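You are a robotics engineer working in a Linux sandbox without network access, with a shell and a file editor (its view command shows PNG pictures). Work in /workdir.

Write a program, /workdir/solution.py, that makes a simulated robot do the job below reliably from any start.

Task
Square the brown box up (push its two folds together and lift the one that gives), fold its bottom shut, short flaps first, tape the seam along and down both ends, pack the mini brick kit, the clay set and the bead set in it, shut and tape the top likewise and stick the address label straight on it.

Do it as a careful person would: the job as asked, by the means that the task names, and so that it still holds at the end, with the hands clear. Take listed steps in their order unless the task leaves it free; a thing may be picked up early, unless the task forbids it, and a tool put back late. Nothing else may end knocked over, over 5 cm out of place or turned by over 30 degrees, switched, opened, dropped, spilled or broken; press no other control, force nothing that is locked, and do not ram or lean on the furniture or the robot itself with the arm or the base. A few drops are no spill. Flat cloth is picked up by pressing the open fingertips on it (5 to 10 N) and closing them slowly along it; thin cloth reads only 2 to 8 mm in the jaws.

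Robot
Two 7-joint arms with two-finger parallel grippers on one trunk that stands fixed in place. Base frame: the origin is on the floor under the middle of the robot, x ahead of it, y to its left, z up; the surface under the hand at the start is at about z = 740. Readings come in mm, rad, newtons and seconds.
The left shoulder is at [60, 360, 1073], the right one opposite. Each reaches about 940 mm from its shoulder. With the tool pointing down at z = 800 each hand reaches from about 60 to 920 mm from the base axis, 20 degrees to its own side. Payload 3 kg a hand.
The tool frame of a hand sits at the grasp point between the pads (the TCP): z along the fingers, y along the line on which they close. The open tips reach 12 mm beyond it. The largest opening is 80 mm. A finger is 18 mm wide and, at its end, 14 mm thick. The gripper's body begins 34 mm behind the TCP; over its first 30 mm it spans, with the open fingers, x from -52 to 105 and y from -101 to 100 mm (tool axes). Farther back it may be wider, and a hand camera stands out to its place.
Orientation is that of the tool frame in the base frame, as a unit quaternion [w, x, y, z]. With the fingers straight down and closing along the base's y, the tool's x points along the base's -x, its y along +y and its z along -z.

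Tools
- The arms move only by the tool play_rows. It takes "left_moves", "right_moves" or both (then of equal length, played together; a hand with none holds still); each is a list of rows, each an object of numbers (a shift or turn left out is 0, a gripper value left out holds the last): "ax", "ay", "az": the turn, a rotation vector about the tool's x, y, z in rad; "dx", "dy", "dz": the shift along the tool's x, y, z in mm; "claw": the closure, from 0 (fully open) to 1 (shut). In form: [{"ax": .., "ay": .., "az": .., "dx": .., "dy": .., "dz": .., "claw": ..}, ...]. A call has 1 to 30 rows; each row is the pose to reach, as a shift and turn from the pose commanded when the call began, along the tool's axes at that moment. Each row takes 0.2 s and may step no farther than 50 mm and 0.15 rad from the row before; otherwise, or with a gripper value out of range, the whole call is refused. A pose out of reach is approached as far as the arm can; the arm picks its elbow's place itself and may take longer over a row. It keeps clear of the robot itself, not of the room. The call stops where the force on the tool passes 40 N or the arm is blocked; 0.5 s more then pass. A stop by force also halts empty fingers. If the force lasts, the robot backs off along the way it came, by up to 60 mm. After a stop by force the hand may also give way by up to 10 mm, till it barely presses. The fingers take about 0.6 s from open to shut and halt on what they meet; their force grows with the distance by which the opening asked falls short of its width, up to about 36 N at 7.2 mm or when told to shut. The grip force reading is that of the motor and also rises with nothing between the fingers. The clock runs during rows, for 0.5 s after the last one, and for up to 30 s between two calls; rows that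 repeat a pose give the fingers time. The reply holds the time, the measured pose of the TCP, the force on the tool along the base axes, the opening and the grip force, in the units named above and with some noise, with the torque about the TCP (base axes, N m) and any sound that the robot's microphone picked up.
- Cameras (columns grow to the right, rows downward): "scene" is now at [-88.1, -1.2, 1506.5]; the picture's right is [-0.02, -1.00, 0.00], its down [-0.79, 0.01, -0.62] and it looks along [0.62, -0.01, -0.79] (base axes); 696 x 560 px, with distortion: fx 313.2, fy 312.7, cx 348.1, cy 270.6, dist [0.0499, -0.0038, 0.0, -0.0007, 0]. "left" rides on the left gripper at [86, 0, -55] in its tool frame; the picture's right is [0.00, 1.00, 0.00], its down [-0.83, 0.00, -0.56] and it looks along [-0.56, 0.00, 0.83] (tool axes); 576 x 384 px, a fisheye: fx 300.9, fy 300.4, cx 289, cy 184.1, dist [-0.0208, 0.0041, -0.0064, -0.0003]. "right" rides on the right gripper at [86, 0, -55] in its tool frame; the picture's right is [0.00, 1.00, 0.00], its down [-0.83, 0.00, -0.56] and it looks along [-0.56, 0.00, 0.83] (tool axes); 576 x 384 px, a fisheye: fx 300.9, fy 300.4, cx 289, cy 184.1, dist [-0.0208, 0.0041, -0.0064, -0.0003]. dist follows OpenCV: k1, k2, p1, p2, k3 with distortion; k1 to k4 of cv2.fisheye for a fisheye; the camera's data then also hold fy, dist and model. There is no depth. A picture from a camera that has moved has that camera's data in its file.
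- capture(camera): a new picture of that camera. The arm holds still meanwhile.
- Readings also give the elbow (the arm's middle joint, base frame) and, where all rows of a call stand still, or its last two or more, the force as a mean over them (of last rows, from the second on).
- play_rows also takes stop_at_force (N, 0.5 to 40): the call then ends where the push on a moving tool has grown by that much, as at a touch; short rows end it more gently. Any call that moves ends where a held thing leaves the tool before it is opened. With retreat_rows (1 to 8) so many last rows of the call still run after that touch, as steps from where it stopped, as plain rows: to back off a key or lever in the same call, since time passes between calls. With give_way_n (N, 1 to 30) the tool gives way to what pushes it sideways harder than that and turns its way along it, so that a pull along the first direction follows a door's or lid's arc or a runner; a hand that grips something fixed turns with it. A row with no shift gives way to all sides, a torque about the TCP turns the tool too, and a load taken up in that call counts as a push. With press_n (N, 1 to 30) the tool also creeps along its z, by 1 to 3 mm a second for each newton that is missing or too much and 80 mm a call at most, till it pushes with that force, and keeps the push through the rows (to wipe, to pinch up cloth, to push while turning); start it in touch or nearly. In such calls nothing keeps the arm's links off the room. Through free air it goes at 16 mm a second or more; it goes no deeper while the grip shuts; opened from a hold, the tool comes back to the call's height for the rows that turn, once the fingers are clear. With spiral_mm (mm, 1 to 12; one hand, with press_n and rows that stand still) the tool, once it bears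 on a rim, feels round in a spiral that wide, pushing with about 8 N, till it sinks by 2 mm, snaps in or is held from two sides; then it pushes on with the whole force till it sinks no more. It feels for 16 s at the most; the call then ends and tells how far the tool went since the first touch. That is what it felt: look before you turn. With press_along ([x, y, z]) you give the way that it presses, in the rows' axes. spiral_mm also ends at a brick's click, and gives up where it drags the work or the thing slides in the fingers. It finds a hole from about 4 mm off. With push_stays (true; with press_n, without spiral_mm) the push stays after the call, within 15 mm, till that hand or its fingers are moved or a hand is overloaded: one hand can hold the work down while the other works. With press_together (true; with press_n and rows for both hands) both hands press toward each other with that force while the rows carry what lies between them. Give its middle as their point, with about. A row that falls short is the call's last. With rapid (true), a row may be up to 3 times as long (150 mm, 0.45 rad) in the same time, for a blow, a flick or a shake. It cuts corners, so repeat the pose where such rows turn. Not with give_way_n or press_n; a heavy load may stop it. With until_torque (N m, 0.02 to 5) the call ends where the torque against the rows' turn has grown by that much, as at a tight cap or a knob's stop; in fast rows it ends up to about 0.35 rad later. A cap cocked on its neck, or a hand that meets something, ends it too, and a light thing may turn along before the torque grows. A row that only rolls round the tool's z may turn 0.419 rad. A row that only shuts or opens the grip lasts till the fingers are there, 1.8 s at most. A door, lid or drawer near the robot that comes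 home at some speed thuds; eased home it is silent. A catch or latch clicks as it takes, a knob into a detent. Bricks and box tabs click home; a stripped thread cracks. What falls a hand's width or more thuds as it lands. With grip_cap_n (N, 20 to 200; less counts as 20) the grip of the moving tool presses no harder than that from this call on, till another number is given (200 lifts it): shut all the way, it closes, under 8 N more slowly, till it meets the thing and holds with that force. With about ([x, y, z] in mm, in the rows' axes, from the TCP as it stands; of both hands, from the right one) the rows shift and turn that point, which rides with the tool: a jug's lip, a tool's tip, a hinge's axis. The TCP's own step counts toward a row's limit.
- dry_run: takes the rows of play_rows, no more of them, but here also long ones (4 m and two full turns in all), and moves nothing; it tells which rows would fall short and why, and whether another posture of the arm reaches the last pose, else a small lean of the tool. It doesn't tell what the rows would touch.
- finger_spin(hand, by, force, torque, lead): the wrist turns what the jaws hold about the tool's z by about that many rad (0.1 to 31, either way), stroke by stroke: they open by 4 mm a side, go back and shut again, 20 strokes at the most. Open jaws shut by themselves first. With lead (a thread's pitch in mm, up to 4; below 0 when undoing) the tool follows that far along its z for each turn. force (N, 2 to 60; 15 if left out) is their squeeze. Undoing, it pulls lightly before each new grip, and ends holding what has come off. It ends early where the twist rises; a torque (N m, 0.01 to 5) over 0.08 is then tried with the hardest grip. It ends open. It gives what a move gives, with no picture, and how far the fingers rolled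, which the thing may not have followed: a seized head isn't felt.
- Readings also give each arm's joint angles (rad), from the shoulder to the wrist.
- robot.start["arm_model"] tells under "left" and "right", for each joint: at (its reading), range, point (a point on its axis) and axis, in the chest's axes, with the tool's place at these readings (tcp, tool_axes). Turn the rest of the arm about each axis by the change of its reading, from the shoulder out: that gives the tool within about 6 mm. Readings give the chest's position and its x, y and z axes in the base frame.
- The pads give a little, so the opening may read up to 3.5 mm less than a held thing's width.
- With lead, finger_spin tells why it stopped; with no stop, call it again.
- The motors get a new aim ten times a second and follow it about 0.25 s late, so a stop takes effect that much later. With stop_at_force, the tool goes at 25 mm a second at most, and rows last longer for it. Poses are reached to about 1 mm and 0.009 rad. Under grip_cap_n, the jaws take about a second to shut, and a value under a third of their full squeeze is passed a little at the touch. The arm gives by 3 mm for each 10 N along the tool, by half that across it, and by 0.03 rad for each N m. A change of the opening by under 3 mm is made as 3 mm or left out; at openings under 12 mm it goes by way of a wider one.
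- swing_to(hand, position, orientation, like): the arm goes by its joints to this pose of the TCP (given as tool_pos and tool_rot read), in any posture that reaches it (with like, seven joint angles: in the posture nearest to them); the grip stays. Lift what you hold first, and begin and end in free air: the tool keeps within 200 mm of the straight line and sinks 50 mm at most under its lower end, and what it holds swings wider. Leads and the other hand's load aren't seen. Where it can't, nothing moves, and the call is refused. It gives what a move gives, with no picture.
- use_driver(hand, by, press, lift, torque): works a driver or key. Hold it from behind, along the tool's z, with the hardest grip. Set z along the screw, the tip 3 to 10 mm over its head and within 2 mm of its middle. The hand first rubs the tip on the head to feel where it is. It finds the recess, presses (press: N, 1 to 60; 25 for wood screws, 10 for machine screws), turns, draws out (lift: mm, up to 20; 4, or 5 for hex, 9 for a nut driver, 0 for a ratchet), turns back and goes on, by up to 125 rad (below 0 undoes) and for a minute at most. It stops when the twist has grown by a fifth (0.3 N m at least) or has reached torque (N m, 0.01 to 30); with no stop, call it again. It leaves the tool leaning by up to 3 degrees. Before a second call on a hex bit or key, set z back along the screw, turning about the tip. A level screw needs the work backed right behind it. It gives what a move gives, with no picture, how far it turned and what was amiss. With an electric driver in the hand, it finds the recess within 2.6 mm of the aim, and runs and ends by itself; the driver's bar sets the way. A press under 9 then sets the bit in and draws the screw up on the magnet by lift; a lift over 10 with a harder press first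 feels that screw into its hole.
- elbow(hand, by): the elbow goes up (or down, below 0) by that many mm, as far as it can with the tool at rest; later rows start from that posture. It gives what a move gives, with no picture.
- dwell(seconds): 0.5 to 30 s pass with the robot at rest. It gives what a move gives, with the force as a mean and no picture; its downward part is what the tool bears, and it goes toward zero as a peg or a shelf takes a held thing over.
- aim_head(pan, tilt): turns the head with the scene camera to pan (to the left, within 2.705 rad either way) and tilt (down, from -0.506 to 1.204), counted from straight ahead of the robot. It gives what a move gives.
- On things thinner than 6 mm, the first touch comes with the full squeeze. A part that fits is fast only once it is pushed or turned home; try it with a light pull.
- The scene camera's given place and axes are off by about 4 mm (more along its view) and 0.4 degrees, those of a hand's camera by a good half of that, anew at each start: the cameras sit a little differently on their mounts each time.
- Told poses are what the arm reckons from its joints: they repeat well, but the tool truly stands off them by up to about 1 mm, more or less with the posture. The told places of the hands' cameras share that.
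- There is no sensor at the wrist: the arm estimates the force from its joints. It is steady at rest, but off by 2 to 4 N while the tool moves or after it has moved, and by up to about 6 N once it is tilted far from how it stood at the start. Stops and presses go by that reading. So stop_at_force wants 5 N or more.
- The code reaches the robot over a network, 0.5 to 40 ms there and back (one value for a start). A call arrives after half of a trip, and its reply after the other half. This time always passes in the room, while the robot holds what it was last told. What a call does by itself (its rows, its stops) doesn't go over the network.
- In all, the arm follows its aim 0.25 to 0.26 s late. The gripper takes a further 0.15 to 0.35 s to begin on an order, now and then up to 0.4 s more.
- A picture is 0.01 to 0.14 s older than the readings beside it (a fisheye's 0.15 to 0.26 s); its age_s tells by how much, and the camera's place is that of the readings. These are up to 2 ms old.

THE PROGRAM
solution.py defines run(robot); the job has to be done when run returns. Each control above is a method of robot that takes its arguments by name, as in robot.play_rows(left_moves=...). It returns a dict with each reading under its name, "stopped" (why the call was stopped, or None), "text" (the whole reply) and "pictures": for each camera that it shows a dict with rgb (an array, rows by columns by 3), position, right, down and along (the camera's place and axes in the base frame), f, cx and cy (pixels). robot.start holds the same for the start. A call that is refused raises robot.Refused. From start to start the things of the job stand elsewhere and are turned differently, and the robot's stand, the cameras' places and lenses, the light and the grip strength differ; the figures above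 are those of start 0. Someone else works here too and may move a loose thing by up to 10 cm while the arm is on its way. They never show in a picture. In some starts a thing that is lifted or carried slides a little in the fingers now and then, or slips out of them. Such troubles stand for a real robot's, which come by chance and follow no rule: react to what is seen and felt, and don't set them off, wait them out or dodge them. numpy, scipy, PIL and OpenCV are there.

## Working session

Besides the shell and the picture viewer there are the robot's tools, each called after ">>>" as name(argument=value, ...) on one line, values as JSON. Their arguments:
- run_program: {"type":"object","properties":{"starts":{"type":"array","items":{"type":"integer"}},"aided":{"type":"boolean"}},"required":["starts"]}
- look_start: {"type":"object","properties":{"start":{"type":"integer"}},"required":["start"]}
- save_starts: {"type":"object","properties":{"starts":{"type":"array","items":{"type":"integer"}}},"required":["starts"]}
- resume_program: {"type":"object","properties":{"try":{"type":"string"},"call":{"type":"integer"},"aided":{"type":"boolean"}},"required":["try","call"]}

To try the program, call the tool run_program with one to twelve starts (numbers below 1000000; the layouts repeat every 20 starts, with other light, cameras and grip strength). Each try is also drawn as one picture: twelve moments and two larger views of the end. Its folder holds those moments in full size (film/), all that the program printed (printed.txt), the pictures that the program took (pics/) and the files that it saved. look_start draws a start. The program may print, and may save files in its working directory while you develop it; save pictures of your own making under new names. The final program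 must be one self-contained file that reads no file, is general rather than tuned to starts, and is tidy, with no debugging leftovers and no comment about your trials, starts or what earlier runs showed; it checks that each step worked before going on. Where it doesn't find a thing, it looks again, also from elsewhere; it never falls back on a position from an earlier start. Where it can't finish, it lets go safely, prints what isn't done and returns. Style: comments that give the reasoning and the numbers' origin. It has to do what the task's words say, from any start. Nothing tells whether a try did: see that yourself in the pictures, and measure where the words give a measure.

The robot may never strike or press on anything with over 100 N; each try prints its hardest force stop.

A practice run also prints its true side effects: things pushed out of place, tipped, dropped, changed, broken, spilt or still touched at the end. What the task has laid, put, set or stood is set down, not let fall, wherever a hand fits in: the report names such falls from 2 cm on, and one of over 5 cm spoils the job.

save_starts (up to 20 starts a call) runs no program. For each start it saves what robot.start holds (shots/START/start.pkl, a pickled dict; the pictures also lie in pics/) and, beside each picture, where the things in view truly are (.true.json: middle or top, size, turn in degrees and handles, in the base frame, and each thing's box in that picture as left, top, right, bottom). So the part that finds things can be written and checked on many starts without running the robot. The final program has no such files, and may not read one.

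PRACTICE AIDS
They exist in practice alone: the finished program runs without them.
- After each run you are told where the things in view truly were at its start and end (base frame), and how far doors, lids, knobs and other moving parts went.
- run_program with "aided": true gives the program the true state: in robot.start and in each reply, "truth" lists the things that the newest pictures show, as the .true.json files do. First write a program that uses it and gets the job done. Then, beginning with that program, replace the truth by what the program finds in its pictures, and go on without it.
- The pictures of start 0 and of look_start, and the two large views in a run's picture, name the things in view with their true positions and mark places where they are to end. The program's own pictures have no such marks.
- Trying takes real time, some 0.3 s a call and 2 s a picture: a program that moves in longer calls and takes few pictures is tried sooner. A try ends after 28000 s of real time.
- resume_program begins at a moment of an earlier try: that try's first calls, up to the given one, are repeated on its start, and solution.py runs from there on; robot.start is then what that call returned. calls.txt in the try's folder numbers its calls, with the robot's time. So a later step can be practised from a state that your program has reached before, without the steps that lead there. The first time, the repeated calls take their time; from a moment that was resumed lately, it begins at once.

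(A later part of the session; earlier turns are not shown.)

```bash
cd /workdir; cat src/3_vision.py src/4_things.py
```

```text
# ---------------------------------------------------------------------------------- seeing
# Hue, saturation and brightness ranges after dividing the picture by the table's grey.  The
# saturation bounds lie half-way between a thing's own and the table's, which puts outlines right.
COLOURS = {
    "brown": ((20, 44), (0.26, 0.60), (0.25, 9)),
    "green": ((85, 160), (0.22, 1), (0.2, 9)),
    "blue": ((185, 225), (0.16, 1), (0.35, 9)),
    "purple": ((250, 325), (0.16, 1), (0.25, 9)),
    "red": ((-16, 14), (0.45, 1), (0.3, 9)),
    "black": ((-20, 340), (0, 0.4), (0, 0.52)),
    "white": ((-20, 340), (0, 0.22), (1.28, 9)),
}


class View:
    """A picture redrawn as a pinhole camera's, so that straight edges are straight."""

    FOCAL, WIDTH, HEIGHT = 300.0, 840, 560

    def __init__(self, pic, balls, cast=None):
        self.eye = np.array(pic["position"], float)
        self.axes = np.array([pic["right"], pic["down"], pic["along"]], float)
        x, y = np.meshgrid((np.arange(self.WIDTH) - self.WIDTH / 2) / self.FOCAL,
                           (np.arange(self.HEIGHT) - self.HEIGHT / 2) / self.FOCAL)
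        column, row = self.distort(pic, x, y)
        rgb = cv2.remap(cv2.GaussianBlur(pic["rgb"].astype(np.float32), (0, 0), 0.6), column, row,
                        cv2.INTER_LINEAR)
        rows, columns = pic["rgb"].shape[:2]
        self.valid = (column > 1) & (column < columns - 2) & (row > 1) & (row < rows - 2)
        rays = (np.dstack([x, y, np.ones_like(x)]) @ self.axes).astype(np.float32)
        rays /= np.linalg.norm(rays, axis=2, keepdims=True)
        for centre, radius in balls:  # what the robot hides tells nothing
            distance = norm(centre - self.eye)
            if distance > radius:
                toward = unit(centre - self.eye).astype(np.float32)
                self.valid &= rays @ toward < math.sqrt(1 - (radius / distance) ** 2)
        ground = self.eye + rays * ((TABLE - self.eye[2]) / np.minimum(rays[..., 2:], -1e-3))
        self.near = (np.abs(ground[..., 0] - 560) < 400) & (np.abs(ground[..., 1] + 160) < 620)
        middle = self.valid & (np.abs(ground[..., 0] - 530) < 230) & (np.abs(ground[..., 1] + 150) < 400)
        self.grey = self.table_grey(rgb[middle][::7] + 1, cast)
        self.hsv = cv2.cvtColor((rgb / self.grey).astype(np.float32), cv2.COLOR_RGB2HSV)
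        self.hsv[..., 0] -= 360 * (self.hsv[..., 0] > 340)

    @staticmethod
    def distort(pic, x, y):
        k, r = pic["dist"], np.hypot(x, y) + 1e-9
        if pic["model"] == "fisheye":
            t = np.arctan(r)
            scale = t * np.polyval([k[3], k[2], k[1], k[0], 1], t * t) / r
            x, y = x * scale, y * scale
        else:
            scale = np.polyval([k[4], k[1], k[0], 1], r * r)
            x, y = (x * scale + 2 * k[2] * x * y + k[3] * (r * r + 2 * x * x),
                    y * scale + 2 * k[3] * x * y + k[2] * (r * r + 2 * y * y))
        return (pic["f"] * x + pic["cx"]).astype(np.float32), (pic["fy"] * y + pic["cy"]).astype(np.float32)

    @staticmethod
    def table_grey(samples, cast):
        """The table's colour: the median of the nearly grey samples.  A known cast is kept."""
        tint = np.log(samples / (1.0 if cast is None else cast))
        grey = samples[np.ptp(tint, axis=1) < (0.33 if cast is None else 0.15)]
        if len(grey) < 300:
            return vec(125, 120, 110) if cast is None else cast
        level = np.median(grey, 0)
        return level if cast is None else cast * level.sum() / cast.sum()

    def pixels(self, points):
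        d = (points - self.eye) @ self.axes.T
        return d[..., :2] / np.maximum(d[..., 2:], 15) * self.FOCAL + (self.WIDTH / 2, self.HEIGHT / 2)

    def at_height(self, pixels, z):
        rays = np.c_[(pixels - (self.WIDTH / 2, self.HEIGHT / 2)) / self.FOCAL, np.ones(len(pixels))] @ self.axes
        return self.eye + rays * (z - self.eye[2]) / np.minimum(rays[:, 2:], -1e-3)

    def mask(self, colour):
        low, high = np.array(COLOURS[colour], float).T
        return cv2.inRange(self.hsv, low, high) // 255 * self.valid.astype(np.uint8)

    def silhouette(self, parts):
        image = np.zeros(self.valid.shape, np.uint8)
        for part in parts:
            hull = cv2.convexHull(np.round(self.pixels(part) * 16).astype(np.int32))
            cv2.fillConvexPoly(image, hull, 1, shift=4)
        return image

    def blobs(self, mask, bridge):
        """The outlines of the patches of a mask that lie over the work table, the largest first."""
        mask = cv2.morphologyEx(mask * self.near, cv2.MORPH_OPEN, np.ones((2, 2), np.uint8), anchor=(0, 0))
        mask = cv2.morphologyEx(mask, cv2.MORPH_CLOSE, np.ones((bridge, bridge), np.uint8))
        found = cv2.findContours(mask, cv2.RETR_EXTERNAL, cv2.CHAIN_APPROX_SIMPLE)[0]
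        return sorted((c for c in found if cv2.contourArea(c) > 25), key=cv2.contourArea, reverse=True)


def sample(image, pixels):
    pixels = pixels.astype(np.float32)
    return cv2.remap(image.astype(np.float32), pixels[..., 0], pixels[..., 1], cv2.INTER_LINEAR)


def outline(view, parts):
    """Points on the outline of a set of convex parts: their weights on the corners, and outward normals."""
    weights, normals, first = [], [], 0
    count = sum(len(part) for part in parts)
    for part in parts:
        pixels = view.pixels(part)
        depth = np.maximum((part - view.eye) @ view.axes[2], 15)
        hull = cv2.convexHull(pixels.astype(np.float32), returnPoints=False)[:, 0]
        for a, b in zip(hull, np.roll(hull, -1)):
            edge = pixels[b] - pixels[a]
            n = min(60, round(norm(edge) / 4))
            if n and min(depth[a], depth[b]) > 15:
                share = (np.arange(n) + 0.5) / n
                w = np.zeros((n, count))
                w[:, first + a], w[:, first + b] = 1 - share, share
                weights.append(w)
                normals += [unit((edge[1], -edge[0]))] * n
        first += len(part)
    if not weights:
        return np.zeros((0, count)), np.zeros((0, 2))
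    weights, normals = np.vstack(weights), np.array(normals)
    pixels = view.pixels(weights @ np.vstack(parts))
    beyond = (pixels + 2.5 * normals)[None]
    free = (sample(view.silhouette(parts), beyond)[0] < 0.1) & (sample(view.valid, beyond)[0] > 0.9)
    return weights[free], normals[free]


def fit(views, masks, shape, guess, spread, reaches=(24, 16, 10, 6, 4, 4)):
    """Moves the parameters of shape(x) (convex parts) till its outline lies on the masks' edges.

    Across each point of the outline the mask is summed over a short line, which tells how far off the
    edge is.  `spread` is how far each parameter may plausibly be from the guess.  Gives the
    parameters, the share of the visible outline that lies on an edge, and their uncertainty.
    """
    guess, spread = np.array(guess, float), np.array(spread, float)
    x = guess.copy()
    for reach in reaches:
        parts = shape(x)
        corners = np.vstack(parts)
        nudged = [np.vstack(shape(x + 0.1 * step)) for step in np.eye(len(x))]
        gram, pull = np.diag(spread ** -2), (guess - x) / spread ** 2
        seen = agreed = 0
        for view, mask in zip(views, masks):
            weights, normals = outline(view, parts)
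            if not len(weights):
                continue
            pixels = view.pixels(weights @ corners)
            line = pixels[:, None] + normals[:, None] * np.arange(-reach, reach + 1)[:, None]
            profile, clear = sample(mask, line), sample(view.valid, line).min(1) > 0.9
            offset = profile.sum(1) - reach - 0.5
            edge = clear & (profile[:, 0] > 0.5) & (profile[:, -1] < 0.5)
            slope = np.column_stack([((view.pixels(weights @ c) - pixels) * normals).sum(1) for c in nudged]) * 10
            trust = 0.1 * edge / (1 + (offset / (0.3 * reach)) ** 2)  # neighbours err together: 3 px each
            gram += slope.T @ (slope * trust[:, None])
            pull += slope.T @ (offset * trust)
            seen += clear.sum()
            agreed += (edge & (np.abs(offset) < 2.5)).sum()
        x += np.linalg.solve(gram, pull)
    return x, agreed / (seen + 10), np.sqrt(np.diag(np.linalg.inv(gram)))


# ---------------------------------------------------------------------------------- the things
SETS = {"brick kit": ("green", 170, 56, 40), "clay set": ("blue", 150, 52, 40), "bead set": ("purple", 130, 40, 34)}
LABEL_LENGTH, LABEL_WIDTH, FEEDER_HEIGHT = 114, 76, 75

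# The tape gun lies on its side, x from the handle to the roller.
GUN_RED = [brick((-153, -25), (-26, -9), (14, 46)), drum(34, 7.5, 36, (54, 55))]
GUN_BODY = [brick((-153, -20), (-28, -6), (0, 47)), drum(34, 7.5, 55, (0, 58)), brick((60, 154), (-63, -15), (0, 56))]
GUN_GRIP, GUN_ROLLER, ROLLER_RADIUS = vec(-45, -17, 29), vec(141.5, -50.5, 29), 12

# The box: half its outer length, width and height, the board, and the flaps' length.
HALF_LONG, HALF_WIDE, HALF_HIGH, BOARD, FLAP = 123.5, 88.5, 52.75, 3.5, 86
SHORT_HINGE, LONG_HINGE = 47, 51  # heights of the flaps' creases over the box's middle
FLAT_LONG, FLAT_WIDE = 205, 137   # half the outline of the box as it comes
FLAT_ANGLE = 2.2                  # and the angle between its walls then


class Thing:
    """Something that lies on the table: `shape` is what shows in its colour, `body` what is in the way."""

    def __init__(self, name, colour, shape, body=None):
        self.name, self.colour, self.shape, self.body = name, colour, shape, body or shape
        self.place = None

    def masks(self, views, place):
        """Its colour in each view.  Print leaves holes in that, so a one-piece thing's patch is filled out."""
        masks = []
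        for view in views:
            mask = view.mask(self.colour)
            if len(self.shape) == 1:
                expected = view.silhouette(placed(self.shape, place))
                size = 2 * round(math.sqrt(expected.sum()) / 8) + 3
                count, patches = cv2.connectedComponents(mask * cv2.dilate(expected, np.ones((size, size))))
                inside = np.bincount(patches[expected > 0], minlength=count)
                whole = np.bincount(patches.ravel(), minlength=count)
                own = ((inside > 0.4 * whole) & (whole > 0.01 * expected.sum()) & (np.arange(count) > 0))[patches]
                mask = np.zeros_like(mask)
                if own.any():
                    cv2.fillConvexPoly(mask, cv2.convexHull(cv2.findNonZero(own.astype(np.uint8))), 1)
            masks.append(mask)
        return masks

    def guesses(self, views):
        """Places where a patch of its colour has about its size."""
        part = self.shape[0]
        size, middle = np.ptp(part, axis=0), part.mean(0)
        for view in views:
            for blob in view.blobs(view.mask(self.colour), 5)[:5]:
                ground = view.at_height(blob[:, 0].astype(float), TABLE + middle[2])
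                centre, sides, angle = cv2.minAreaRect(ground[:, :2].astype(np.float32))
                along = angle + 90 * (sides[1] > sides[0])
                if 0.55 * size[0] < max(sides) < size[0] + size[2] + 45 and min(sides) < size[1] + size[2] + 45:
                    for yaw in (along, along + 180)[:len(self.shape)]:
                        yield (*(centre - (turn(Z, yaw) @ middle)[:2]), yaw)

    def find(self, views):
        """Looks where it was last seen, and else everywhere.  Tells whether it was found."""
        best, tried = (0.45, None), []
        for guess in itertools.chain([] if self.place is None else [self.place], self.guesses(views)):
            if any(norm(np.subtract(guess, other)) < 12 for other in tried):
                continue
            tried.append(guess)
            place = guess
            for reaches in ((14, 10, 6), (6, 4, 4)):
                place, match, doubt = fit(views, self.masks(views, place), lambda x: placed(self.shape, x),
                                          place, (25, 25, 20), reaches)
            if match > best[0] and doubt.max() < 6:
                best = (match, place)
            if best[0] > 0.8:
                break
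        if best[1] is not None:
            self.place = best[1]
        return best[1] is not None


def set_of(name):
    colour, length, width, height = SETS[name]
    return Thing(name, colour, [brick((-length / 2, length / 2), (-width / 2, width / 2), (0, height))])


class Label(Thing):
    """The address label on its feeder; x points from the feeder's back to the label's free end."""

    def __init__(self):
        sheet = brick((-LABEL_LENGTH / 2, LABEL_LENGTH / 2), (-LABEL_WIDTH / 2, LABEL_WIDTH / 2),
                      (FEEDER_HEIGHT - 0.2, FEEDER_HEIGHT))
        super().__init__("address label", "white", [sheet], [brick((-86, 57), (-60, 60), (0, FEEDER_HEIGHT + 1))])

    def guesses(self, views):
        """Only white that lies on black is the label; its free end faces the robot."""
        for x, y, yaw in super().guesses(views):
            place = (x, y, 180 + wrap(yaw, 180))
            frame = [brick((-80, 25), (-55, 55), (FEEDER_HEIGHT,))]
            for view in views:
                rim = view.silhouette(placed(frame, place)) * view.valid * (1 - view.silhouette(placed(self.shape, place)))
                if (rim * view.mask("black")).sum() > 0.3 * rim.sum() > 0:
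                    yield place
                    break


class Leaflet(Thing):
    """An A3 board that leans back by 27 degrees; its place is the middle of its foot."""

    def __init__(self):
        board = np.array([(up * sind(27) + t, y, up * cosd(27)) for up in (0, 297) for y in (-210, 210) for t in (0, 2)])
        steps = [brick((z * math.tan(math.radians(27)), 195), (-210, 210), (0, z + 15)) for z in range(0, 260, 15)]
        super().__init__("leaflet", "white", [board], steps)

    def guesses(self, views):
        for view in views:
            for blob in view.blobs(view.mask("white"), 7)[:4]:
                ground = view.at_height(blob[:, 0].astype(float), TABLE)
                foot = ground[ground[:, 0] < ground[:, 0].min() + 110]
                if 620 < foot[:, 0].min() and 250 < np.ptp(foot[:, 1]) < 520:
                    yield foot[:, 0].min() + 20, (foot[:, 1].min() + foot[:, 1].max()) / 2, 0.0


def table_edge(view):
    """The table's near edge, where the picture turns from dark to light: a point on it and its inward normal."""
    light = (view.hsv[..., 2] > 0.68) * 2.0 - 1
    along = np.arange(-450, 451, 10.0)[:, None]
    best = (-np.inf, None, None)
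    for yaw, x in itertools.product(range(-25, 26), range(150, 450, 4)):
        inward, point = heading(yaw), vec(x, -150, TABLE)
        line = point + along * np.cross(Z, inward)
        sides = view.pixels(np.stack([line + inward * d for d in (5, 20, 45, -5, -12, -20)])).astype(int)
        rows, columns = sides[..., 1].clip(0, view.HEIGHT - 1), sides[..., 0].clip(0, view.WIDTH - 1)
        level = light[rows, columns] * view.valid[rows, columns].all(0)
        contrast = level[:3].sum() - level[3:].sum()
        if contrast > best[0]:
            best = (contrast, point, inward)
    return best[1:]


class Box:
    """The squared box.  `u` is its long axis (to the left), `v` the level one across it (away from the robot).

    `tilt` is its turn about u: 0 upright, 90 lying with the top flaps away from the robot, 180 on its
    top flaps.  `flaps` holds how far each flap is folded in: bottom then top, of each the short ones
    (+u, -u) and the long ones (+v, -v when upright).
    """

    def __init__(self, place, tilt, flaps=(0,) * 8, skew=0.0):
        self.place, self.tilt, self.flaps, self.skew = np.array(place, float), tilt, np.array(flaps, float), skew
        self.u = heading(place[2])
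        self.v = np.cross(self.u, Z)
        height = {0: HALF_HIGH, 90: HALF_WIDE, 180: LONG_HINGE + FLAP - 1}[tilt]
        self.centre = vec(place[0], place[1], TABLE + height)
        self.top = self.centre + Z * HALF_HIGH
        self.axes = turn(self.u, tilt) @ np.column_stack([self.v, self.u, Z])
        self.upper = slice(0, 4) if tilt == 180 else slice(4, 8)  # the flaps that point up

    def moved(self, place, tilt=None):
        return Box(place, self.tilt if tilt is None else tilt, self.flaps, self.skew)

    def parts(self):
        """The walls as one block, and the flaps."""
        parts = [brick((-HALF_WIDE, HALF_WIDE), (-HALF_LONG, HALF_LONG), (-50.5, 50.5))]
        sides = ((Y, HALF_LONG, SHORT_HINGE, 82), (-Y, HALF_LONG, SHORT_HINGE, 82),
                 (X, HALF_WIDE, LONG_HINGE, 120), (-X, HALF_WIDE, LONG_HINGE, 120))
        for angle, (up, (out, reach, hinge, half)) in zip(self.flaps, itertools.product((-Z, Z), sides)):
            along = up * cosd(angle) - out * sind(angle)
            side = np.cross(out, up)
            board = brick((0, FLAP), (-half, half), (-BOARD / 2, BOARD / 2))
            parts.append(out * (reach - BOARD / 2) + up * hinge + board @ [along, side, np.cross(along, side)])
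        shear = np.eye(3) + np.outer(Y, X) * math.tan(math.radians(self.skew))
        return [self.centre + part @ (self.axes @ shear).T for part in parts]

    def refit(self, views, spread=8.0, loose=4.0):
        """The box as the views show it, and how well it matches.  `loose` is the doubt in the flaps' angles."""
        def box(x):
            return Box(x[:3], self.tilt, x[4:], x[3])

        masks = [cv2.morphologyEx(view.mask("brown"), cv2.MORPH_CLOSE, np.ones((3, 3), np.uint8)) for view in views]
        x, match, doubt = fit(views, masks, lambda x: box(x).parts(), np.r_[self.place, self.skew, self.flaps],
                              np.r_[spread, spread, spread / 2, 2.0, np.broadcast_to(loose, 8)])
        return box(x), match * (doubt[:3].max() < 3)


class Obstacles:
    """Upright blocks that stand on the table, and the table itself."""

    def __init__(self, things):
        rows = [(*thing.place, *part.min(0), *part.max(0), part.shape[0] > 8) for thing in things for part in thing.body]
        rows = np.array(rows, float).reshape(-1, 10)
        self.origin, self.cos, self.sin = rows[:, :2], np.cos(np.radians(rows[:, 2])), np.sin(np.radians(rows[:, 2]))
        self.middle, self.half = (rows[:, 3:6] + rows[:, 6:9]) / 2, (rows[:, 6:9] - rows[:, 3:6]) / 2
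        self.rounding = rows[:, 9] * self.half[:, 0]  # a drum is a block rounded by its radius

    def room(self, points):
        """The least distance from the points to any block; below 0 inside one."""
        dx, dy = (points[:, None, k] - self.origin[:, k] for k in (0, 1))
        x = np.abs(dx * self.cos + dy * self.sin - self.middle[:, 0]) - self.half[:, 0] + self.rounding
        y = np.abs(dy * self.cos - dx * self.sin - self.middle[:, 1]) - self.half[:, 1] + self.rounding
        side = np.hypot(np.maximum(x, 0), np.maximum(y, 0)) + np.minimum(np.maximum(x, y), 0) - self.rounding
        over = points[:, None, 2] - TABLE - self.middle[:, 2] - self.half[:, 2]
        return float(np.min(np.hypot(np.maximum(side, 0), np.maximum(over, 0)) + np.minimum(np.maximum(side, over), 0),
                            initial=500))


def swept(poses, points):
    """Where the points of a hand come along a path."""
    return np.vstack([p + points @ R.T for p, R in subdivide({"hand": poses}, 25, 0.2)["hand"]])


def edge_points(parts, spacing=30):
    """Points along the edges of blocks with eight corners."""
    pairs = [(a, a | bit) for a in range(8) for bit in (1, 2, 4) if not a & bit]
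    return np.vstack([np.linspace(part[a], part[b], 2 + int(norm(part[b] - part[a]) / spacing))
                      for part in parts for a, b in pairs])
```

```bash
cd /workdir; cat src/5_paths.py src/6_rig.py
```

```text
# ---------------------------------------------------------------------------------- the paths
# Each function gives poses, most of them for both hands as {hand: [pose, ...]}.  The planner checks
# the very poses that are played later.
TOE, HEEL = vec(-9, 0, 12), vec(9, 0, 12)  # the fingertips' edges away from the camera and on its side
SIDES = {"left": 1, "right": -1}           # the left hand takes the box's +u end and its near side
HOME = {"left": (vec(490, 120, 1120), lean(X, -20)), "right": (vec(500, -440, 1120), lean(X, -20))}
OPEN_ANGLE = 78                            # any farther, and the rising wall would meet the left gripper's body


def both(poses):
    """From a list of {hand: pose} to {hand: list of poses}."""
    return {hand: [pose[hand] for pose in poses] for hand in poses[0]}


def folds(place, angle=FLAT_ANGLE, squeeze=0.0, height=0.0):
    """Fingers at the two folds of the flat box at `place`, as it opens to a parallelogram of `angle`.

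    A push on a board's outer corner holds the box shut, one on the crease opens it.  So the left
    fingers lean forward and put their edge on the crease, 3.5 mm over the table, and the right ones
    lean back, off the lower corner.  The right fold rises straight up and the left one is pushed under
    it, so that the hands and the box keep to the patch of table that the flat box covered.  Meanwhile
    it is held just off the table, on which it would wedge.
    """
    u = heading(place[2])
    height += np.interp(angle, (7, 14, 45, OPEN_ANGLE), (0, 4, 4, 0))
    left = vec(place[0], place[1], TABLE + height) + u * (FLAT_LONG - min(170 * (1 - cosd(angle)), 130) - squeeze / 2)
    tip = float(np.interp(angle, (35, 70), (8, 28)))  # keeps the gripper's body off the rising wall
    back, below = (float(np.interp(angle, (10, 45, OPEN_ANGLE), values)) for values in ((10, 0, 0), (7, 7, 12)))
    span = 240 + 170 * cosd(angle) + 2 * BOARD * sind(angle) + 10 * sind(back) - squeeze
    return {"left": put(left + Z * (0.7 + 18 * sind(tip)), lean(-u, tip), TOE),
            "right": put(left - u * span + Z * (BOARD + 170 * sind(angle) - below), lean(u, -back), TOE)}


def on_flat(place, height):
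    """Both hands' fingertips over the flat box's walls, to slide it by."""
    u = heading(place[2])
    return {hand: put(vec(place[0], place[1], TABLE + 10 + height) + s * u * 110, lean(-s * u), 12 * Z)
            for hand, s in SIDES.items()}


def opening_up(place):
    """The hands' whole way from over the flat box till it is square."""
    return both([folds(place, squeeze=-16, height=height) for height in (110, 0)] + [folds(place, angle) for angle in range(18, OPEN_ANGLE + 1, 15)])


def opened(place):
    """Where `folds` leaves the box."""
    centre = vec(place[0], place[1], 0) + heading(place[2]) * (FLAT_LONG - 130 - HALF_LONG)
    return Box((centre[0], centre[1], place[2]), 90)


def overfold(box):
    """The right hand's body rides on the top corner and shears the lying box over to 135 degrees."""
    foot = vec(box.place[0], box.place[1], TABLE) - box.u * (HALF_LONG - BOARD)
    track = [(-13 - 170 * cosd(angle), 170 * sind(angle) - 31, 0) for angle in (OPEN_ANGLE, 84)]
    track += [(2.5 * tip - 13, np.interp(tip, (0, 25, 40), (139, 135, 126)), tip) for tip in range(0, 41, 5)]
    return [(foot + box.u * along + Z * up, lean(box.u, -tip)) for along, up, tip in track]


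class Carry:
    """The box between the fingertips of both hands, on its way from one place and tilt to another.

    The hands lean in by 43 degrees, the least that keeps their bodies off the end walls, and roll with
    the box about its long axis.  `spot` is the point of the end wall that they hold (across, along the
    tube): as high as it can be at both ends of the way, which keeps the hands above the other things.
    """

    SPOTS = {(90, 180): (-35, -15), (180, 90): (-35, -15), (90, 0): (-45, 26)}
    CLAW = 0.62
    LIFT = TABLE + 255  # turning, the flaps' corners sweep a circle of 163 mm, which has to pass over the feeder

    def __init__(self, box, goal, roll):
        self.box, self.goal, self.roll = box, goal, roll
        self.spot = self.SPOTS[box.tilt, goal.tilt]

    def hands(self, share, gap, rise=0.0, height=None):
        """Both hands when that share of the way is done, `gap` off the walls."""
        centre = self.box.centre + (self.goal.centre - self.box.centre) * share
        centre[2] = (centre[2] if height is None else height) + rise
        u = heading(self.box.place[2] + (self.goal.place[2] - self.box.place[2]) * share)
        tilt = (self.goal.tilt - self.box.tilt) * share
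        point = centre + turn(u, self.box.tilt + tilt) @ (np.cross(u, Z) * self.spot[0] + Z * self.spot[1])
        return {hand: put(point + s * u * (HALF_LONG + gap), turn(u, self.roll + tilt) @ lean(-s * u, 43), TOE)
                for hand, s in SIDES.items()}

    def arrive(self):
        return [self.hands(0, 45, 110), self.hands(0, 16, 25), self.hands(0, 8)]

    def travel(self, gap):
        return [self.hands(share, gap, height=self.LIFT) for share in np.linspace(0, 1, 7)] + [self.hands(1, gap, 12)]

    def leave(self):
        return [self.hands(1, 12), self.hands(1, 18, 25), self.hands(1, 45, 110)]

    def whole(self):
        return both(self.arrive() + self.travel(0) + self.leave())


def pinch_flap(box, hand, end, height=0.0):
    """A hand astride the upper edge of its own long flap of the upright box, the camera toward one end."""
    return (box.centre - SIDES[hand] * box.v * (HALF_WIDE - BOARD / 2) + Z * (LONG_HINGE + FLAP - 10 + height),
            lean(end * box.u))


def on_flap(angle, radius, thickness=BOARD / 2):
    """(inward, up) from a flap's crease to a point on its outer face, when it is folded in by `angle`."""
    return radius * sind(angle) - thickness * cosd(angle), radius * cosd(angle) + thickness * sind(angle)


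def short_flaps(box, track):
    """Open hands, upright, whose inner fingers follow a track (inward, up) from the short flaps' creases."""
    crease = box.centre + Z * SHORT_HINGE
    return [{hand: put(crease + s * box.u * (HALF_LONG - BOARD / 2 - inward) + Z * up, lean(box.v), vec(0, -s * 54, 12))
             for hand, s in SIDES.items()} for inward, up in track]


def long_flaps(box, track, tip=40):
    """Hands on the near and the far side whose fingertips follow a track (inward, up) from the long flaps' creases.

    They work 60 mm toward the -u end, which keeps the right arm away from the left one when that takes over.
    """
    crease = box.centre + Z * LONG_HINGE - box.u * 60
    return [{hand: put(crease - s * box.v * (HALF_WIDE - BOARD / 2 - inward) + Z * up, lean(s * box.v, tip), TOE)
             for hand, s in SIDES.items()} for inward, up in track]


# Fingertips go round with a flap instead of sliding on it: rubber on card grips too well to slide under load.
SHORT_TRACK = [(-20, 125), (-9, 55), (8, 54), (22, 46), (33, 30), (37, 12), (37, 0), (35, -12)]
DEEP_TRACK = [(33, -24), (30, -30), (26, -33), (22, -35)]  # on to 170 degrees: a crease gives back 42 % of its fold
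LONG_TRACK = [(-45, 115), (-9, 58), (10, 56), (28, 45), (42, 25), (46, 9)]
SCOOP_TRACK = [(-115, 110), (-112, -12)] + [on_flap(angle, radius, 4) for angle, radius in (
    (-98, 70), (-75, 70), (-50, 68), (-25, 64), (0, 58))] + LONG_TRACK[2:]


def splay(box):
    """Both hands bend the long flaps outward from inside, and then rise off them.

    They begin leaning, which keeps the wrists apart, and end upright, which keeps the cameras off the flaps.
    """
    track = [(-60, 170, 16), (14, 115, 16), (10, 48, 16)]
    track += [(*on_flap(-angle, 46, -2), max(0, 16 - angle / 3)) for angle in (10, 30, 50, 70, 90, 110, 130, 145)]
    crease = box.centre + Z * LONG_HINGE
    return [{hand: put(crease - s * box.v * (HALF_WIDE - BOARD / 2 - inward) + Z * up, lean(s * box.v, tip), HEEL)
             for hand, s in SIDES.items()} for inward, up, tip in track + [(-34, -24, 0), (-40, -5, 0), (-40, 60, 0)]]


def over_short_flaps(box, height):
    """The open left hand with a finger on the end of each short flap, leaning away from the far side."""
    return put(box.centre + Z * (SHORT_HINGE + height) - box.v * 42, lean(box.v, 20), TOE)


def over_seam(box, angle, press=0.0):
    """The open left hand with one finger on the near flap and one past its edge, as the flap stands at `angle`.

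    When the flap is down, the second finger lies on the far flap, so one hand holds both.  The hand
    leans to the near side by 38 degrees, under the right arm that will reach across for the taping.
    """
    crease = box.centre + Z * (LONG_HINGE - press) - box.v * (HALF_WIDE - BOARD / 2)
    inward, up = on_flap(angle, 86)
    across = box.v * sind(angle) + Z * cosd(angle)
    y = box.u * cosd(20) + across * sind(20)
    z = lean(box.v * cosd(20) - box.u * sind(20), 38)[:, 2]
    z = unit(z - y * (y @ z))
    return put(crease + box.v * inward + Z * up - box.u * 52, np.column_stack([np.cross(y, z), y, z]), HEEL)


def beside_seam(box, height):
    """The left hand on the near flap, clear of the 60 mm wide gun that runs along the seam."""
    return put(box.top - box.v * 58 + box.u * 10 + Z * height, lean(box.v, 45), HEEL)


def gun_pose(box, grasp, along, up, pitch):
    """The hand that holds the gun with its roller's axis `along` the seam (from the middle) and `up` from the top.

    The gun runs from the +u end to the -u end.  `pitch` is the angle between its handle and that way;
    `grasp` is the pose of the hand in the gun's axes.
    """
    x, y = box.u * cosd(pitch) - Z * sind(pitch), box.u * sind(pitch) + Z * cosd(pitch)
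    R = np.column_stack([x, y, np.cross(x, y)])
    return box.top - box.u * along + Z * up + R @ (grasp[0] - GUN_ROLLER), R @ grasp[1]


PLAIN_GRASP = (GUN_GRIP, lean(X))


def grasp_at(place, grasp):
    """A pose given in a thing's axes, when that thing lies at `place`."""
    R = turn(Z, place[2])
    return vec(place[0], place[1], TABLE) + R @ grasp[0], R @ grasp[1]


def set_grasps(thing):
    """A set is held across its middle by its top 11 mm, with the camera toward one end or the other."""
    return [(Z * (thing.shape[0][:, 2].max() + 1), lean(end * X)) for end in (1, -1)]


def into_box(box, name, end, height):
    """The hand that holds a set `height` over the place where it lets go.

    The gripper's body is wider than the box, so the two big sets are lowered till it meets the rim.
    They go side by side, with the hand rolled by 7 degrees so that the body's inner end dips into the
    box.  The small one goes across on top, between the ends of the short flaps, with the body inside.
    """
    if name == "bead set":
        return vec(*box.place[:2], TABLE + 82 + height), lean(end * box.v)
    side = -1 if name == "brick kit" else 1
    return box.top + box.v * side * 28 + Z * (height - 42), turn(box.u, -7 * side) @ lean(end * box.u)


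def taping(box, gun):
    """Both hands from the hand-over till the tape is cut, roughly.

    The left one takes the flaps over; the right one fetches the gun from its place and runs it up the
    first end, along the seam and down the other end, while the left one makes way.
    """
    take = grasp_at(gun, PLAIN_GRASP)
    run = [gun_pose(box, PLAIN_GRASP, *stop) for stop in (
        (-185, 110, 90), (-165, -50, 92), (-135, -50, 92), (-135, 0, 90), (-70, 12, 80), (-70, 12, 80), (123, 12, 42),
        (135, 0, 35), (135, -55, 30), (150, -55, 60), (170, 80, 55))]
    right = [raised(take, 1100), raised(take, 1100), take, raised(take, run[0][0][2])] + run
    return {"left": [over_seam(box, 35)] + [over_seam(box, 90)] * 8 + [beside_seam(box, 0)] * 6, "right": right}


# ---------------------------------------------------------------------------------- the robot
class Stopped(Trouble):
    """The robot ended a move early."""


class Rig:
    """The robot, commanded in poses of the base frame."""

    TRAVEL = 1130  # hands cross the table and change posture this high, 110 mm over the standing box

    def __init__(self, robot):
        self.robot, self.reply = robot, robot.start
        self.arms = {hand: Arm(robot.start, hand) for hand in HANDS}
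        self.aim = {hand: self.pose(hand) for hand in HANDS}
        self.first = {hand: self.joints(hand)[0] for hand in HANDS}
        self.casts = {}   # each camera's picture of the table's grey
        self.sounds = ""

    def call(self, control, **arguments):
        self.reply = getattr(self.robot, control)(**arguments)
        self.sounds += "".join(line for line in self.reply["text"].splitlines() if line.startswith("heard"))
        return self.reply

    def pose(self, hand):
        w, x, y, z = self.reply[hand + "_tool_rot"]
        return np.array(self.reply[hand + "_tool_pos"]), Rotation.from_quat([x, y, z, w]).as_matrix()

    def joints(self, hand):
        return np.array([self.reply[hand + "_joint angles"]])

    def force(self, hand):
        return np.array(self.reply[hand + "_ft_force"])

    def opening(self, hand):
        return self.reply[hand + "_grip_width"]

    def move(self, paths, pace=45, claw=None):
        """Plays {hand: [pose, ...]} at no more than `pace` mm a row (0.2 s)."""
        rows = subdivide({hand: [self.aim[hand], *path] for hand, path in paths.items()}, pace, 0.14)
        for first in range(1, max(map(len, rows.values())), 30):
            moves = {}
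            for hand in rows:
                origin, axes = self.aim[hand]
                moves[hand + "_moves"] = [
                    dict(zip(("dx", "dy", "dz", "ax", "ay", "az", "claw"),
                             map(float, [*axes.T @ (p - origin), *rotvec(axes.T @ R), *[claw] * (claw is not None)])))
                    for p, R in rows[hand][first:first + 30]]
                self.aim[hand] = rows[hand][first:first + 30][-1]
            reply = self.call("play_rows", **moves)
            if reply["stopped"] or "out of reach" in reply["text"]:
                for hand in HANDS if reply["stopped"] else rows:
                    self.aim[hand] = self.pose(hand)
                raise Stopped(reply["stopped"] or "a pose was out of reach")

    def go(self, poses, pace=45, claw=None):
        self.move({hand: [pose] for hand, pose in poses.items()}, pace, claw)

    def grip(self, hand, claw):
        self.move({hand: [self.aim[hand]] * 2}, claw=claw)

    def feel(self, poses, push, goal, depths):
        """Goes to poses(depth), depth by depth, till push() has grown by `goal`.  Gives that depth, or None."""
        before = push()
        for depth in depths:
            self.go(poses(depth))
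            if push() - before >= goal:
                return depth
        return None

    # ------------------------------------------------------------------------------ postures
    def choices(self, paths, entering=(), staying=()):
        """Ways to play paths side by side, the best first: (ease, {hand: posture to swing to beforehand, or None}).

        A hand that is `entering` comes to its path from above, as it stands or after a swing.  One that
        is `staying` goes on from where it is.  Any other is taken to be free to choose its posture later.
        """
        steps = subdivide({hand: [self.aim[hand] if hand in staying else raised(path[0], self.TRAVEL), *path]
                           for hand, path in paths.items()}, 40, 0.14)
        lead = subdivide({hand: [self.aim[hand], steps[hand][0]] for hand in entering}, 40, 0.14)
        count, waiting = max(map(len, steps.values())), max(map(len, lead.values()), default=0)
        eases, postures, balls = {}, {}, {}
        for hand, arm in self.arms.items():
            now = self.joints(hand)
            ease, starts, trail = vec(0.5), [None], np.tile(now, (count, 1, 1))
            if hand in staying:
                ease, trail = arm.follow(now, steps[hand])
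            elif hand in entering:
                lead_ease, way = arm.follow(now, lead[hand])
                starts = np.vstack([way[-1], arm.postures(steps[hand][0])])
                ease, trail = arm.follow(starts, steps[hand])
                ease[0] = min(ease[0], lead_ease[0])
                # A swing takes time and is less foreseeable, so it has to be clearly better.
                ease[1:] -= np.clip(ease[1:], 0, 0.5) * (0.4 + 0.03 * np.abs(starts[1:] - now).sum(1))
                starts = [None, *starts[1:]]
            elif hand in paths:
                starts = arm.postures(steps[hand][0])
                if not len(starts):
                    return []
                ease, trail = arm.follow(starts, steps[hand])
            trail = np.concatenate([np.tile(now, (waiting, len(ease), 1)), trail])
            if hand in entering:
                trail[:waiting, 0] = way[:, 0]
            centres, radii = arm.balls(trail[::2].reshape(-1, 7))
            centres = centres.reshape(-1, len(ease), len(radii), 3)
            if entering and hand in paths.keys() - {*entering, *staying}:  # till then, it stands where it is
                centres = np.concatenate([centres, np.broadcast_to(arm.balls(now)[0], centres.shape)], 2)
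                radii = np.tile(radii, 2)
            eases[hand], postures[hand], balls[hand] = ease, starts, (centres, radii)
        # The robot stops by itself where these balls come within 30 mm of each other.
        apart = (gaps(balls["left"], balls["right"]) - 30) / 100 if entering or len(paths) == 2 else 0.5
        score = np.minimum(np.minimum.outer(eases["left"], eases["right"]), apart)
        score += 1e-3 * np.add.outer(eases["left"], eases["right"])
        order = np.dstack(np.unravel_index(np.argsort(-score, axis=None), score.shape))[0]
        return [(score[i, j], {"left": postures["left"][i], "right": postures["right"][j]}) for i, j in order]

    def swing(self, hand, pose, posture):
        x, y, z, w = map(float, Rotation.from_matrix(pose[1]).as_quat())
        reply = self.call("swing_to", hand=hand, position=pose[0].tolist(), orientation=[w, x, y, z],
                          like=posture.tolist())
        self.aim[hand] = self.pose(hand) if reply["stopped"] else pose
        if reply["stopped"]:
            raise Stopped(reply["stopped"])

    def enter(self, paths, claw=None, hands=HANDS, staying=()):
        """Brings the hands over the starts of their paths, in postures from which these can be played."""
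        above = {hand: raised(paths[hand][0], self.TRAVEL) for hand in hands if hand in paths}
        if any(self.aim[hand][0][2] < self.TRAVEL - 1 for hand in above):
            self.go({hand: raised(self.aim[hand], self.TRAVEL) for hand in above})
        refused = []
        for attempt in range(8):
            ease, swings = next(((ease, swings) for ease, postures in self.choices(paths, above, staying)
                                 for swings in [{hand: postures[hand] for hand in above if postures[hand] is not None}]
                                 if all(np.abs(q - bad).max() > 0.3 for q in swings.values() for bad in refused)), (-1, {}))
            try:
                if attempt == 0 and ease < 0 or attempt == 3:
                    self.untangle(above)
                    refused = []
                elif ease > -0.15:
                    if len(swings) < len(above):
                        self.go({hand: pose for hand, pose in above.items() if hand not in swings}, claw=claw)
                    for hand, posture in swings.items():
                        refused.append(posture)
                        self.swing(hand, above[hand], posture)
                        refused.pop()
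                    if swings and claw is not None:
                        self.go(above, claw=claw)
                    return
            except (Stopped, self.robot.Refused):
                continue
        raise Trouble("the arms find no posture for the next step")

    def untangle(self, hands):
        """Swings the hands out to their own sides, with the elbows up as the robot started."""
        for hand in hands:
            self.swing(hand, (vec(470, SIDES[hand] * 330 - 100, self.TRAVEL), lean(X)), self.first[hand])

    # ------------------------------------------------------------------------------ cameras
    def look(self, *cameras):
        """New views.  The robot's own parts are masked out of them."""
        views = []
        for camera in cameras:
            picture = self.robot.capture(camera=camera)["pictures"][camera]
            balls = [(vec(60, y, 780), 110) for y in (360, -360)]  # the arms' feet
            for hand, arm in self.arms.items():
                if hand != camera:
                    centres, radii = arm.balls(self.joints(hand))
                    balls += zip(centres[0], radii + 14)
                (tcp, R), half = self.pose(hand), self.opening(hand) / 2
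                balls += [(tcp + R @ (0, side * (half + y), z), radius) for side in (1, -1)
                          for y, z, radius in ((7, 4, 17), (13, -12, 19), (17, -27, 21))]
                balls += [(tcp + R @ (0, y, -63), 40) for y in range(-90, 91, 20)]
            views.append(View(picture, balls, self.casts.get(camera)))
            self.casts.setdefault(camera, views[-1].grey)
        return views
```

```bash
cd /workdir; cat src/7_plan.py; cat dev/harness.py dev/build.py
```

```text
# ---------------------------------------------------------------------------------- the plan
def sweep(paths, opening=60):
    """The points that the hands pass through on {hand: [pose, ...]}, as far as they are low enough to meet anything."""
    points = np.vstack([swept(path, hand_points(opening)) for path in paths.values()])
    return points[points[:, 2] < TABLE + 285]


def only(hand, poses):
    return {hand: [pose[hand] for pose in poses]}


class Planner:
    """Chooses where on the table each stage is done, by the room there and by what the arms can do."""

    ROOM = 5      # the least distance planned from anything; the cameras err by 2 to 3 mm
    EASY = 0.12   # rad from the joints' limits that is good enough

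    def __init__(self, rig, edge, gun, fixed, loose):
        self.rig, self.edge, self.gun, self.fixed, self.loose = rig, edge, gun, fixed, loose

    def inside(self, point):
        """How far a point lies in from the table's near edge."""
        return (vec(point[0], point[1], TABLE) - self.edge[0]) @ self.edge[1]

    def ease(self, *stages):
        """The ease of the hardest of these paths; the rest are not played once one is hopeless."""
        worst = 0.5
        for paths in stages:
            worst = min(worst, max((ease for ease, _ in self.rig.choices(paths)), default=-1))
            if worst < 0:
                break
        return worst

    def pick(self, options, points, stages, tries=14):
        """The first option that has room and is easy, else the easiest.  Those with sets in the way come later."""
        fixed, loose = Obstacles(self.fixed), Obstacles(self.loose)
        roomy = []
        for rank, option in enumerate(options):
            swept_points = points(option)
            if swept_points[:, 2].min() > TABLE - 3 and fixed.room(swept_points) > self.ROOM:
                roomy.append((rank + 40 * (loose.room(swept_points) < self.ROOM), rank, option))
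                if len(roomy) >= 2 * tries:
                    break
        best = (0.0, None)
        for *_, option in sorted(roomy)[:tries]:
            best = max(best, (self.ease(*stages(option)), option), key=lambda pair: pair[0])
            if best[0] >= self.EASY:
                break
        if best[1] is None:
            raise Trouble("there is no place on the table where the arms can do the next step")
        return best[1]

    @staticmethod
    def flat_points(place):
        box = opened(place)
        sheet = placed([brick((-FLAT_LONG, FLAT_LONG), (-FLAT_WIDE, FLAT_WIDE), (5, 9))], place)
        return np.vstack([sweep(opening_up(place), 48), sweep({"right": overfold(box)}, 48), edge_points(sheet),
                          sweep(both(Carry(box, box.moved(box.place, 180), -20).arrive()), 30)])

    def flat_place(self, place):
        """Where the box can be squared: where it lies, or the shortest slide away."""
        shifts = sorted(itertools.product(range(-60, 61, 15), range(-75, 76, 15), (0, -8, 8, -16, 16)),
                        key=lambda s: math.hypot(s[0], s[1], 3 * s[2]))
        fixed, sheet = Obstacles(self.fixed), brick((-FLAT_LONG - 28, FLAT_LONG + 28), (-FLAT_WIDE, FLAT_WIDE), (5, 9))
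        places = [place + shift for shift in shifts if self.inside(place + shift) > 95]
        places = [p for p in places if p is places[0] or fixed.room(edge_points(placed([sheet], p), 60)) > 0]
        return self.pick(places, self.flat_points, lambda p: [opening_up(p), {"right": overfold(opened(p))}])

    def work_stages(self, box):
        """The hands' paths for shutting and taping a box where it stands."""
        stages = [taping(box, self.gun.place), both(short_flaps(box, SHORT_TRACK))]
        if box.tilt == 180:
            return stages + [both(long_flaps(box, LONG_TRACK))]
        scoop = long_flaps(box, SCOOP_TRACK, 25)
        return stages + [only("left", scoop), only("right", scoop), both(splay(box))]

    def work_points(self, box):
        tape, *others = self.work_stages(box)
        splayed = Box(box.place, box.tilt, [0] * 6 + [-90 * (box.tilt == 0)] * 2).parts()
        return np.vstack([sweep({hand: path[4:] for hand, path in tape.items()}), *map(sweep, others),
                          edge_points(splayed[:1] + splayed[5:])])

    @staticmethod
    def carry_points(carry):
        goal = edge_points(carry.goal.parts())
        return np.vstack([sweep(carry.whole(), 30), goal[goal[:, 2] > TABLE]])

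    def places(self, best, xs, ys, yaws):
        """Places on a grid, the nearest to `best` first; the box's seam has to be well over the table."""
        grid = [vec(*place) for place in itertools.product(xs, ys, yaws) if self.inside(place) > 88]
        return sorted(grid, key=lambda place: norm((place - best) * (1, 0.5, 3)))

    def work_places(self):
        """The right arm gets its wrist round the gun only near the robot, with the box turned toward it."""
        places = self.places((430, -190, 68), range(400, 521, 15), range(-310, -69, 30), (52, 60, 68, 76))
        return sorted(places, key=lambda place: norm((place - (430, -190, 68 - max(0, place[0] - 430) / 4)) * (1, 0.5, 5)))

    def to_bottom_work(self, box):
        """The carry that stands the lying box on its top flaps, where its bottom can be shut and taped."""
        def points(carry):
            return np.vstack([self.carry_points(carry), self.work_points(carry.goal), sweep(both(back(carry).arrive()), 30)])

        def back(carry):
            return Carry(carry.goal, carry.goal.moved(carry.goal.place, 90), 65)

        return self.pick((Carry(box, box.moved(place, 180), roll) for place in self.work_places() for roll in (-25, -10)), points,
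                         lambda carry: [both(back(carry).arrive()), carry.whole(), *self.work_stages(carry.goal)])

    def to_side(self, box):
        """The carry that lays it down again, squarely before the robot, where the next grip is easy."""
        def onward(carry):
            return Carry(carry.goal, carry.goal.moved(carry.goal.place, 0), 65)

        places = self.places((490, -170, 90), range(440, 581, 20), range(-290, -49, 30), (80, 90, 100))
        return self.pick((Carry(box, box.moved(place, 90), 65) for place in places if self.inside(place) > 115),
                         lambda carry: np.vstack([self.carry_points(carry), self.carry_points(onward(carry))]),
                         lambda carry: [carry.whole(), onward(carry).whole()])

    def to_upright(self, box):
        places = [box.place] + self.places(box.place, range(440, 581, 20), range(-290, -49, 30), (80, 90, 100))
        return self.pick((Carry(box, box.moved(place, 0), roll) for place in places for roll in (65, 75)),
                         self.carry_points, lambda carry: [carry.whole()])

    def top_work(self, box):
        """Where the upright box can be packed, shut and taped."""
        return self.pick((box.moved(place) for place in self.work_places()), self.work_points, self.work_stages)

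    def aside(self, thing, points):
        """The nearest place for a set that is clear of the points, with room for the fingers beside it."""
        others = Obstacles([other for other in self.fixed + self.loose if other is not thing])
        leftmost = max(other.place[1] for other in self.fixed + self.loose) + 40  # the table is known to reach so far
        spare = Thing(thing.name, thing.colour, thing.shape)
        for shift in sorted(itertools.product(range(-240, 241, 20), range(-240, 241, 20), (0, -30, 30, -60, 60, 90)), key=norm):
            spare.place = thing.place + shift
            block = edge_points(placed(thing.shape, spare.place), 15)
            if min(map(self.inside, block)) > 0 and spare.place[1] < leftmost and others.room(block) > 12 \
                    and Obstacles([spare]).room(points) > 18 \
                    and any(others.room(swept([grasp_at(spare.place, grasp)], hand_points(76))) > 5 for grasp in set_grasps(thing)):
                return spare.place
        raise Trouble(f"there is no room to set the {thing.name} aside")




# ================================================================================== DEV HARNESS
import pickle, base64, time, traceback, sys, builtins
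np.set_printoptions(suppress=True, precision=1, linewidth=220)
LOG = open('log.txt', 'w')
def log(*a):
    LOG.write(' '.join(str(x) for x in a).replace('np.float64', '') + '\n'); LOG.flush()
class Proxy:
    def __init__(s, robot, n, T):
        s.r = robot; s.n = n; s.T = T; s.Refused = robot.Refused; s.start = dict(robot.start); s.note(s.start); s.clock = s.start.get('clock', 0); s.last = s.start
    def note(s, r):
        for t in r.get('truth') or []: s.T[t['name']] = t
    def __getattr__(s, name):
        f = getattr(s.r, name)
        def g(**k):
            fr = sys._getframe(1); where = []
            while fr:
                if fr.f_code.co_name not in ('call', 'g', '<lambda>', 'run', '<module>', 'move', 'go') and fr.f_locals.get('self').__class__.__name__ in ('Job', 'Rig'): where.append(fr.f_code.co_name)
                fr = fr.f_back
            try: r = f(**k)
            except s.r.Refused as e:
                log('   REFUSED', name, e); raise
            s.n += 1; s.note(r)
            if name == 'capture': log(f'  #{s.n} capture', k['camera']); return r
            s.clock = r['clock']; s.last = r
            o = f"  #{s.n} {r['clock']:.0f}s {where[0] if where else ''}{'' if name == 'play_rows' else ' ' + name}"
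            for h in HANDS:
                if h + '_moves' in k or k.get('hand') == h or norm(r[h + '_ft_force']) > 6:
                    o += f" {h[0].upper()}{np.round(r[h + '_tool_pos']).astype(int)} F{np.round(r[h + '_ft_force']).astype(int)} w{r[h + '_grip_width']:.0f}"
            (cl, rl), (cr, rr) = (s.arms[h].balls(np.array([r[h + '_joint angles']])) for h in HANDS); d = cdist(cl[0], cr[0]) - rl[:, None] - rr
            bad = r['stopped'] or 'out of reach' in r['text']
            if d.min() < 40 or bad: o += f" gap{d.min():.0f}{tuple(int(x) for x in np.unravel_index(d.argmin(), d.shape))}"
            if bad or name == 'swing_to': o += ''.join(f" q{h[0]}{np.array(r[h + '_joint angles'])}" for h in HANDS if bad or h == k['hand'])
            if r['stopped']: o += ' STOP ' + str(r['stopped'])
            for line in r['text'].splitlines():
                if line.startswith('heard') or 'out of reach' in line: o += ' | ' + line[:420]
            log(o + ' ' + s.brief())
            return r
        return g
    def brief(s):
        if 'brown box left wall' not in s.T: return ''
        T = s.T; o = f"box{np.round(T['brown box']['centre']).astype(int)} y{T['brown box']['yaw']:.0f} w{T['brown box left wall']['now']:.0f} "
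        for end in ('bottom', 'top'):
            o += end[0] + ','.join(f"{T[k]['now']:.0f}" if k in T else '?' for k in (f'brown box {w} {end} flap' for w in ('left', 'right', 'back', 'front'))) + ' '
        o = o.replace('  ', ' ')
        if o == getattr(s, 'said', None): return ''
        s.said = o; return o
    def box_place(s):
        T = s.T
        if not all(f'brown box {w} wall' in T for w in ('back',)): return None
        a, b = np.array(T['brown box']['centre']), np.array(T['brown box back wall']['centre'])
        return np.r_[(a + b) / 2, T['brown box']['yaw'], T['brown box']['tilt']]
TRUE_NAMES = {'brown box': 'brown box', 'brick kit': 'mini brick kit', 'tape gun': 'red tape gun', 'leaflet': 'box leaflet'}
def true_place(k, g):
    c = vec(*g['centre'][:2], g['yaw'])
    if k == 'brown box': c[:2] += 85 * heading(c[2])[:2]; c[2] += 180
    if k == 'box leaflet': c[2] += 90; c[:2] -= 92 * heading(c[2])[:2]
    if k == 'address label': c[2] += 270
    return c
RECORD = open('record.pkl', 'wb')
def record(*a): pickle.dump(a, RECORD); RECORD.flush()
def instrument(P):
    v0 = View.__init__
    def init(self, pic, balls, cast=None):
        v0(self, pic, balls, cast); self.n = P.n; record('view', P.n, {k: v for k, v in pic.items() if k != 'rgb'}, balls, cast)
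    View.__init__ = init
    f0 = Thing.find
    def find(self, views):
        record('find', self.name, self.place, [v.n for v in views], dict(P.T))
        t = time.process_time(); ok = f0(self, views); k = TRUE_NAMES.get(self.name, self.name); o = f'  find {self.name}: {self.place if ok else "NO"} ({time.process_time() - t:.1f}s)'
        if ok and k in P.T:
            e = self.place - true_place(k, P.T[k]); e[2] = wrap(e[2], 180); o += f' err {e}'
        log(o); return ok
    Thing.find = find
    r0 = Box.refit
    def refit(self, views, *a, **k):
        record('refit', freeze(self), [v.n for v in views], a, k, dict(P.T))
        box, match = r0(self, views, *a, **k)
        log(f'  refit {self.place} -> {box.place} skew {box.skew:.1f} flaps {box.flaps.round()} match {match:.2f} true {P.box_place()}'); return box, match
    Box.refit = refit
def run(robot):
    state = pickle.loads(base64.b64decode(RESUME)) if RESUME else None
    P = Proxy(robot, state['n'] if state else 0, state['T'] if state else {})
    if state:
        P.start.update({k: v for k, v in state['last'].items() if k not in P.start}); P.start['arm_model'] = state['arm_model']
    job = Job(P); P.arms = job.rig.arms; instrument(P)
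    if state:
        job.__dict__.update(thaw(state['job'])); job.rig.aim, job.rig.casts, job.rig.first = state['aim'], state['casts'], state['first']
    steps = job.steps(); marks = {}; k = (state["k"] if state else 0) - 1
    for k in range(state['k'] if state else 0, min(len(steps), STOP)):
        what, step = steps[k]; t = time.process_time()
        log(f'== {k} {what} (call {P.n}, {P.clock:.0f}s)')
        marks[k] = pickle.dumps(dict(k=k, n=P.n, T=P.T, job=freeze({a: b for a, b in job.__dict__.items() if a != 'rig'}), aim=job.rig.aim, casts=job.rig.casts, first=job.rig.first,
                                     arm_model=P.start['arm_model'], last={a: b for a, b in P.last.items() if a not in ('pictures', 'truth')}))
        pickle.dump(marks, open('marks.pkl', 'wb'))
        try: step()
        except Exception as e:
            log(traceback.format_exc()); builtins.print(f'FAILED at {k} {what}: {e!r}'); break
        log(f'   cpu {time.process_time() - t:.1f}')
    else:
        k += 1
        marks[k] = pickle.dumps(dict(k=k, n=P.n, T=P.T, job=freeze({a: b for a, b in job.__dict__.items() if a != 'rig'}), aim=job.rig.aim, casts=job.rig.casts, first=job.rig.first,
                                     arm_model=P.start['arm_model'], last={a: b for a, b in P.last.items() if a not in ('pictures', 'truth')}))
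        pickle.dump(marks, open('marks.pkl', 'wb')); builtins.print(f'reached {k} at {P.clock:.0f}s')
    if 'after' in globals(): after(job, P)
    log(f'== end (call {P.n}, {P.clock:.0f}s)')
def freeze(o):
    if isinstance(o, dict): return {k: freeze(v) for k, v in o.items()}
    if isinstance(o, list): return [freeze(v) for v in o]
    if type(o).__name__ in ('Thing', 'Label', 'Leaflet', 'Box'): return {'__class__': type(o).__name__, **o.__dict__}
    return o
def thaw(o):
    if isinstance(o, list): return [thaw(v) for v in o]
    if isinstance(o, dict) and '__class__' in o:
        if o['__class__'] == 'Box': return Box(o['place'], o['tilt'], o['flaps'], o['skew'])
        n = o['name']
        t = Label() if o['__class__'] == 'Label' else Leaflet() if o['__class__'] == 'Leaflet' else set_of(n) if n in SETS else Thing(n, o['colour'], o['shape'], o['body'])
        t.place = o['place']; return t
    if isinstance(o, dict): return {k: thaw(v) for k, v in o.items()}
    return o
"""build.py [stop=K] [from=runs/NNN_startN:K] [extra=file] [final]"""
import sys,glob,pickle,base64,os
a=dict((x.split('=')+[''])[:2] for x in sys.argv[1:])
s='\n\n'.join(open(f).read().rstrip('\n')+'\n' for f in sorted(glob.glob('/workdir/src/[1-9]_*.py')))
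if 'final' not in a:
    res=None
    if 'from' in a:
        d,k=a['from'].split(':'); d=d if d.startswith('runs') else 'runs/'+d
        m=pickle.load(open(f'/workdir/{d}/marks.pkl','rb'))[int(k)]; res=base64.b64encode(m).decode(); print('resume',d,'call',pickle.loads(m)['n'])
    s+=open('/workdir/dev/harness.py').read()+f"RESUME={res!r}\nSTOP={a.get('stop',99)}\n"
    if 'extra' in a: s+=open(a['extra']).read()
compile(s,'solution.py','exec'); open('/workdir/solution.py','w').write(s); os.system('date +%T')
```

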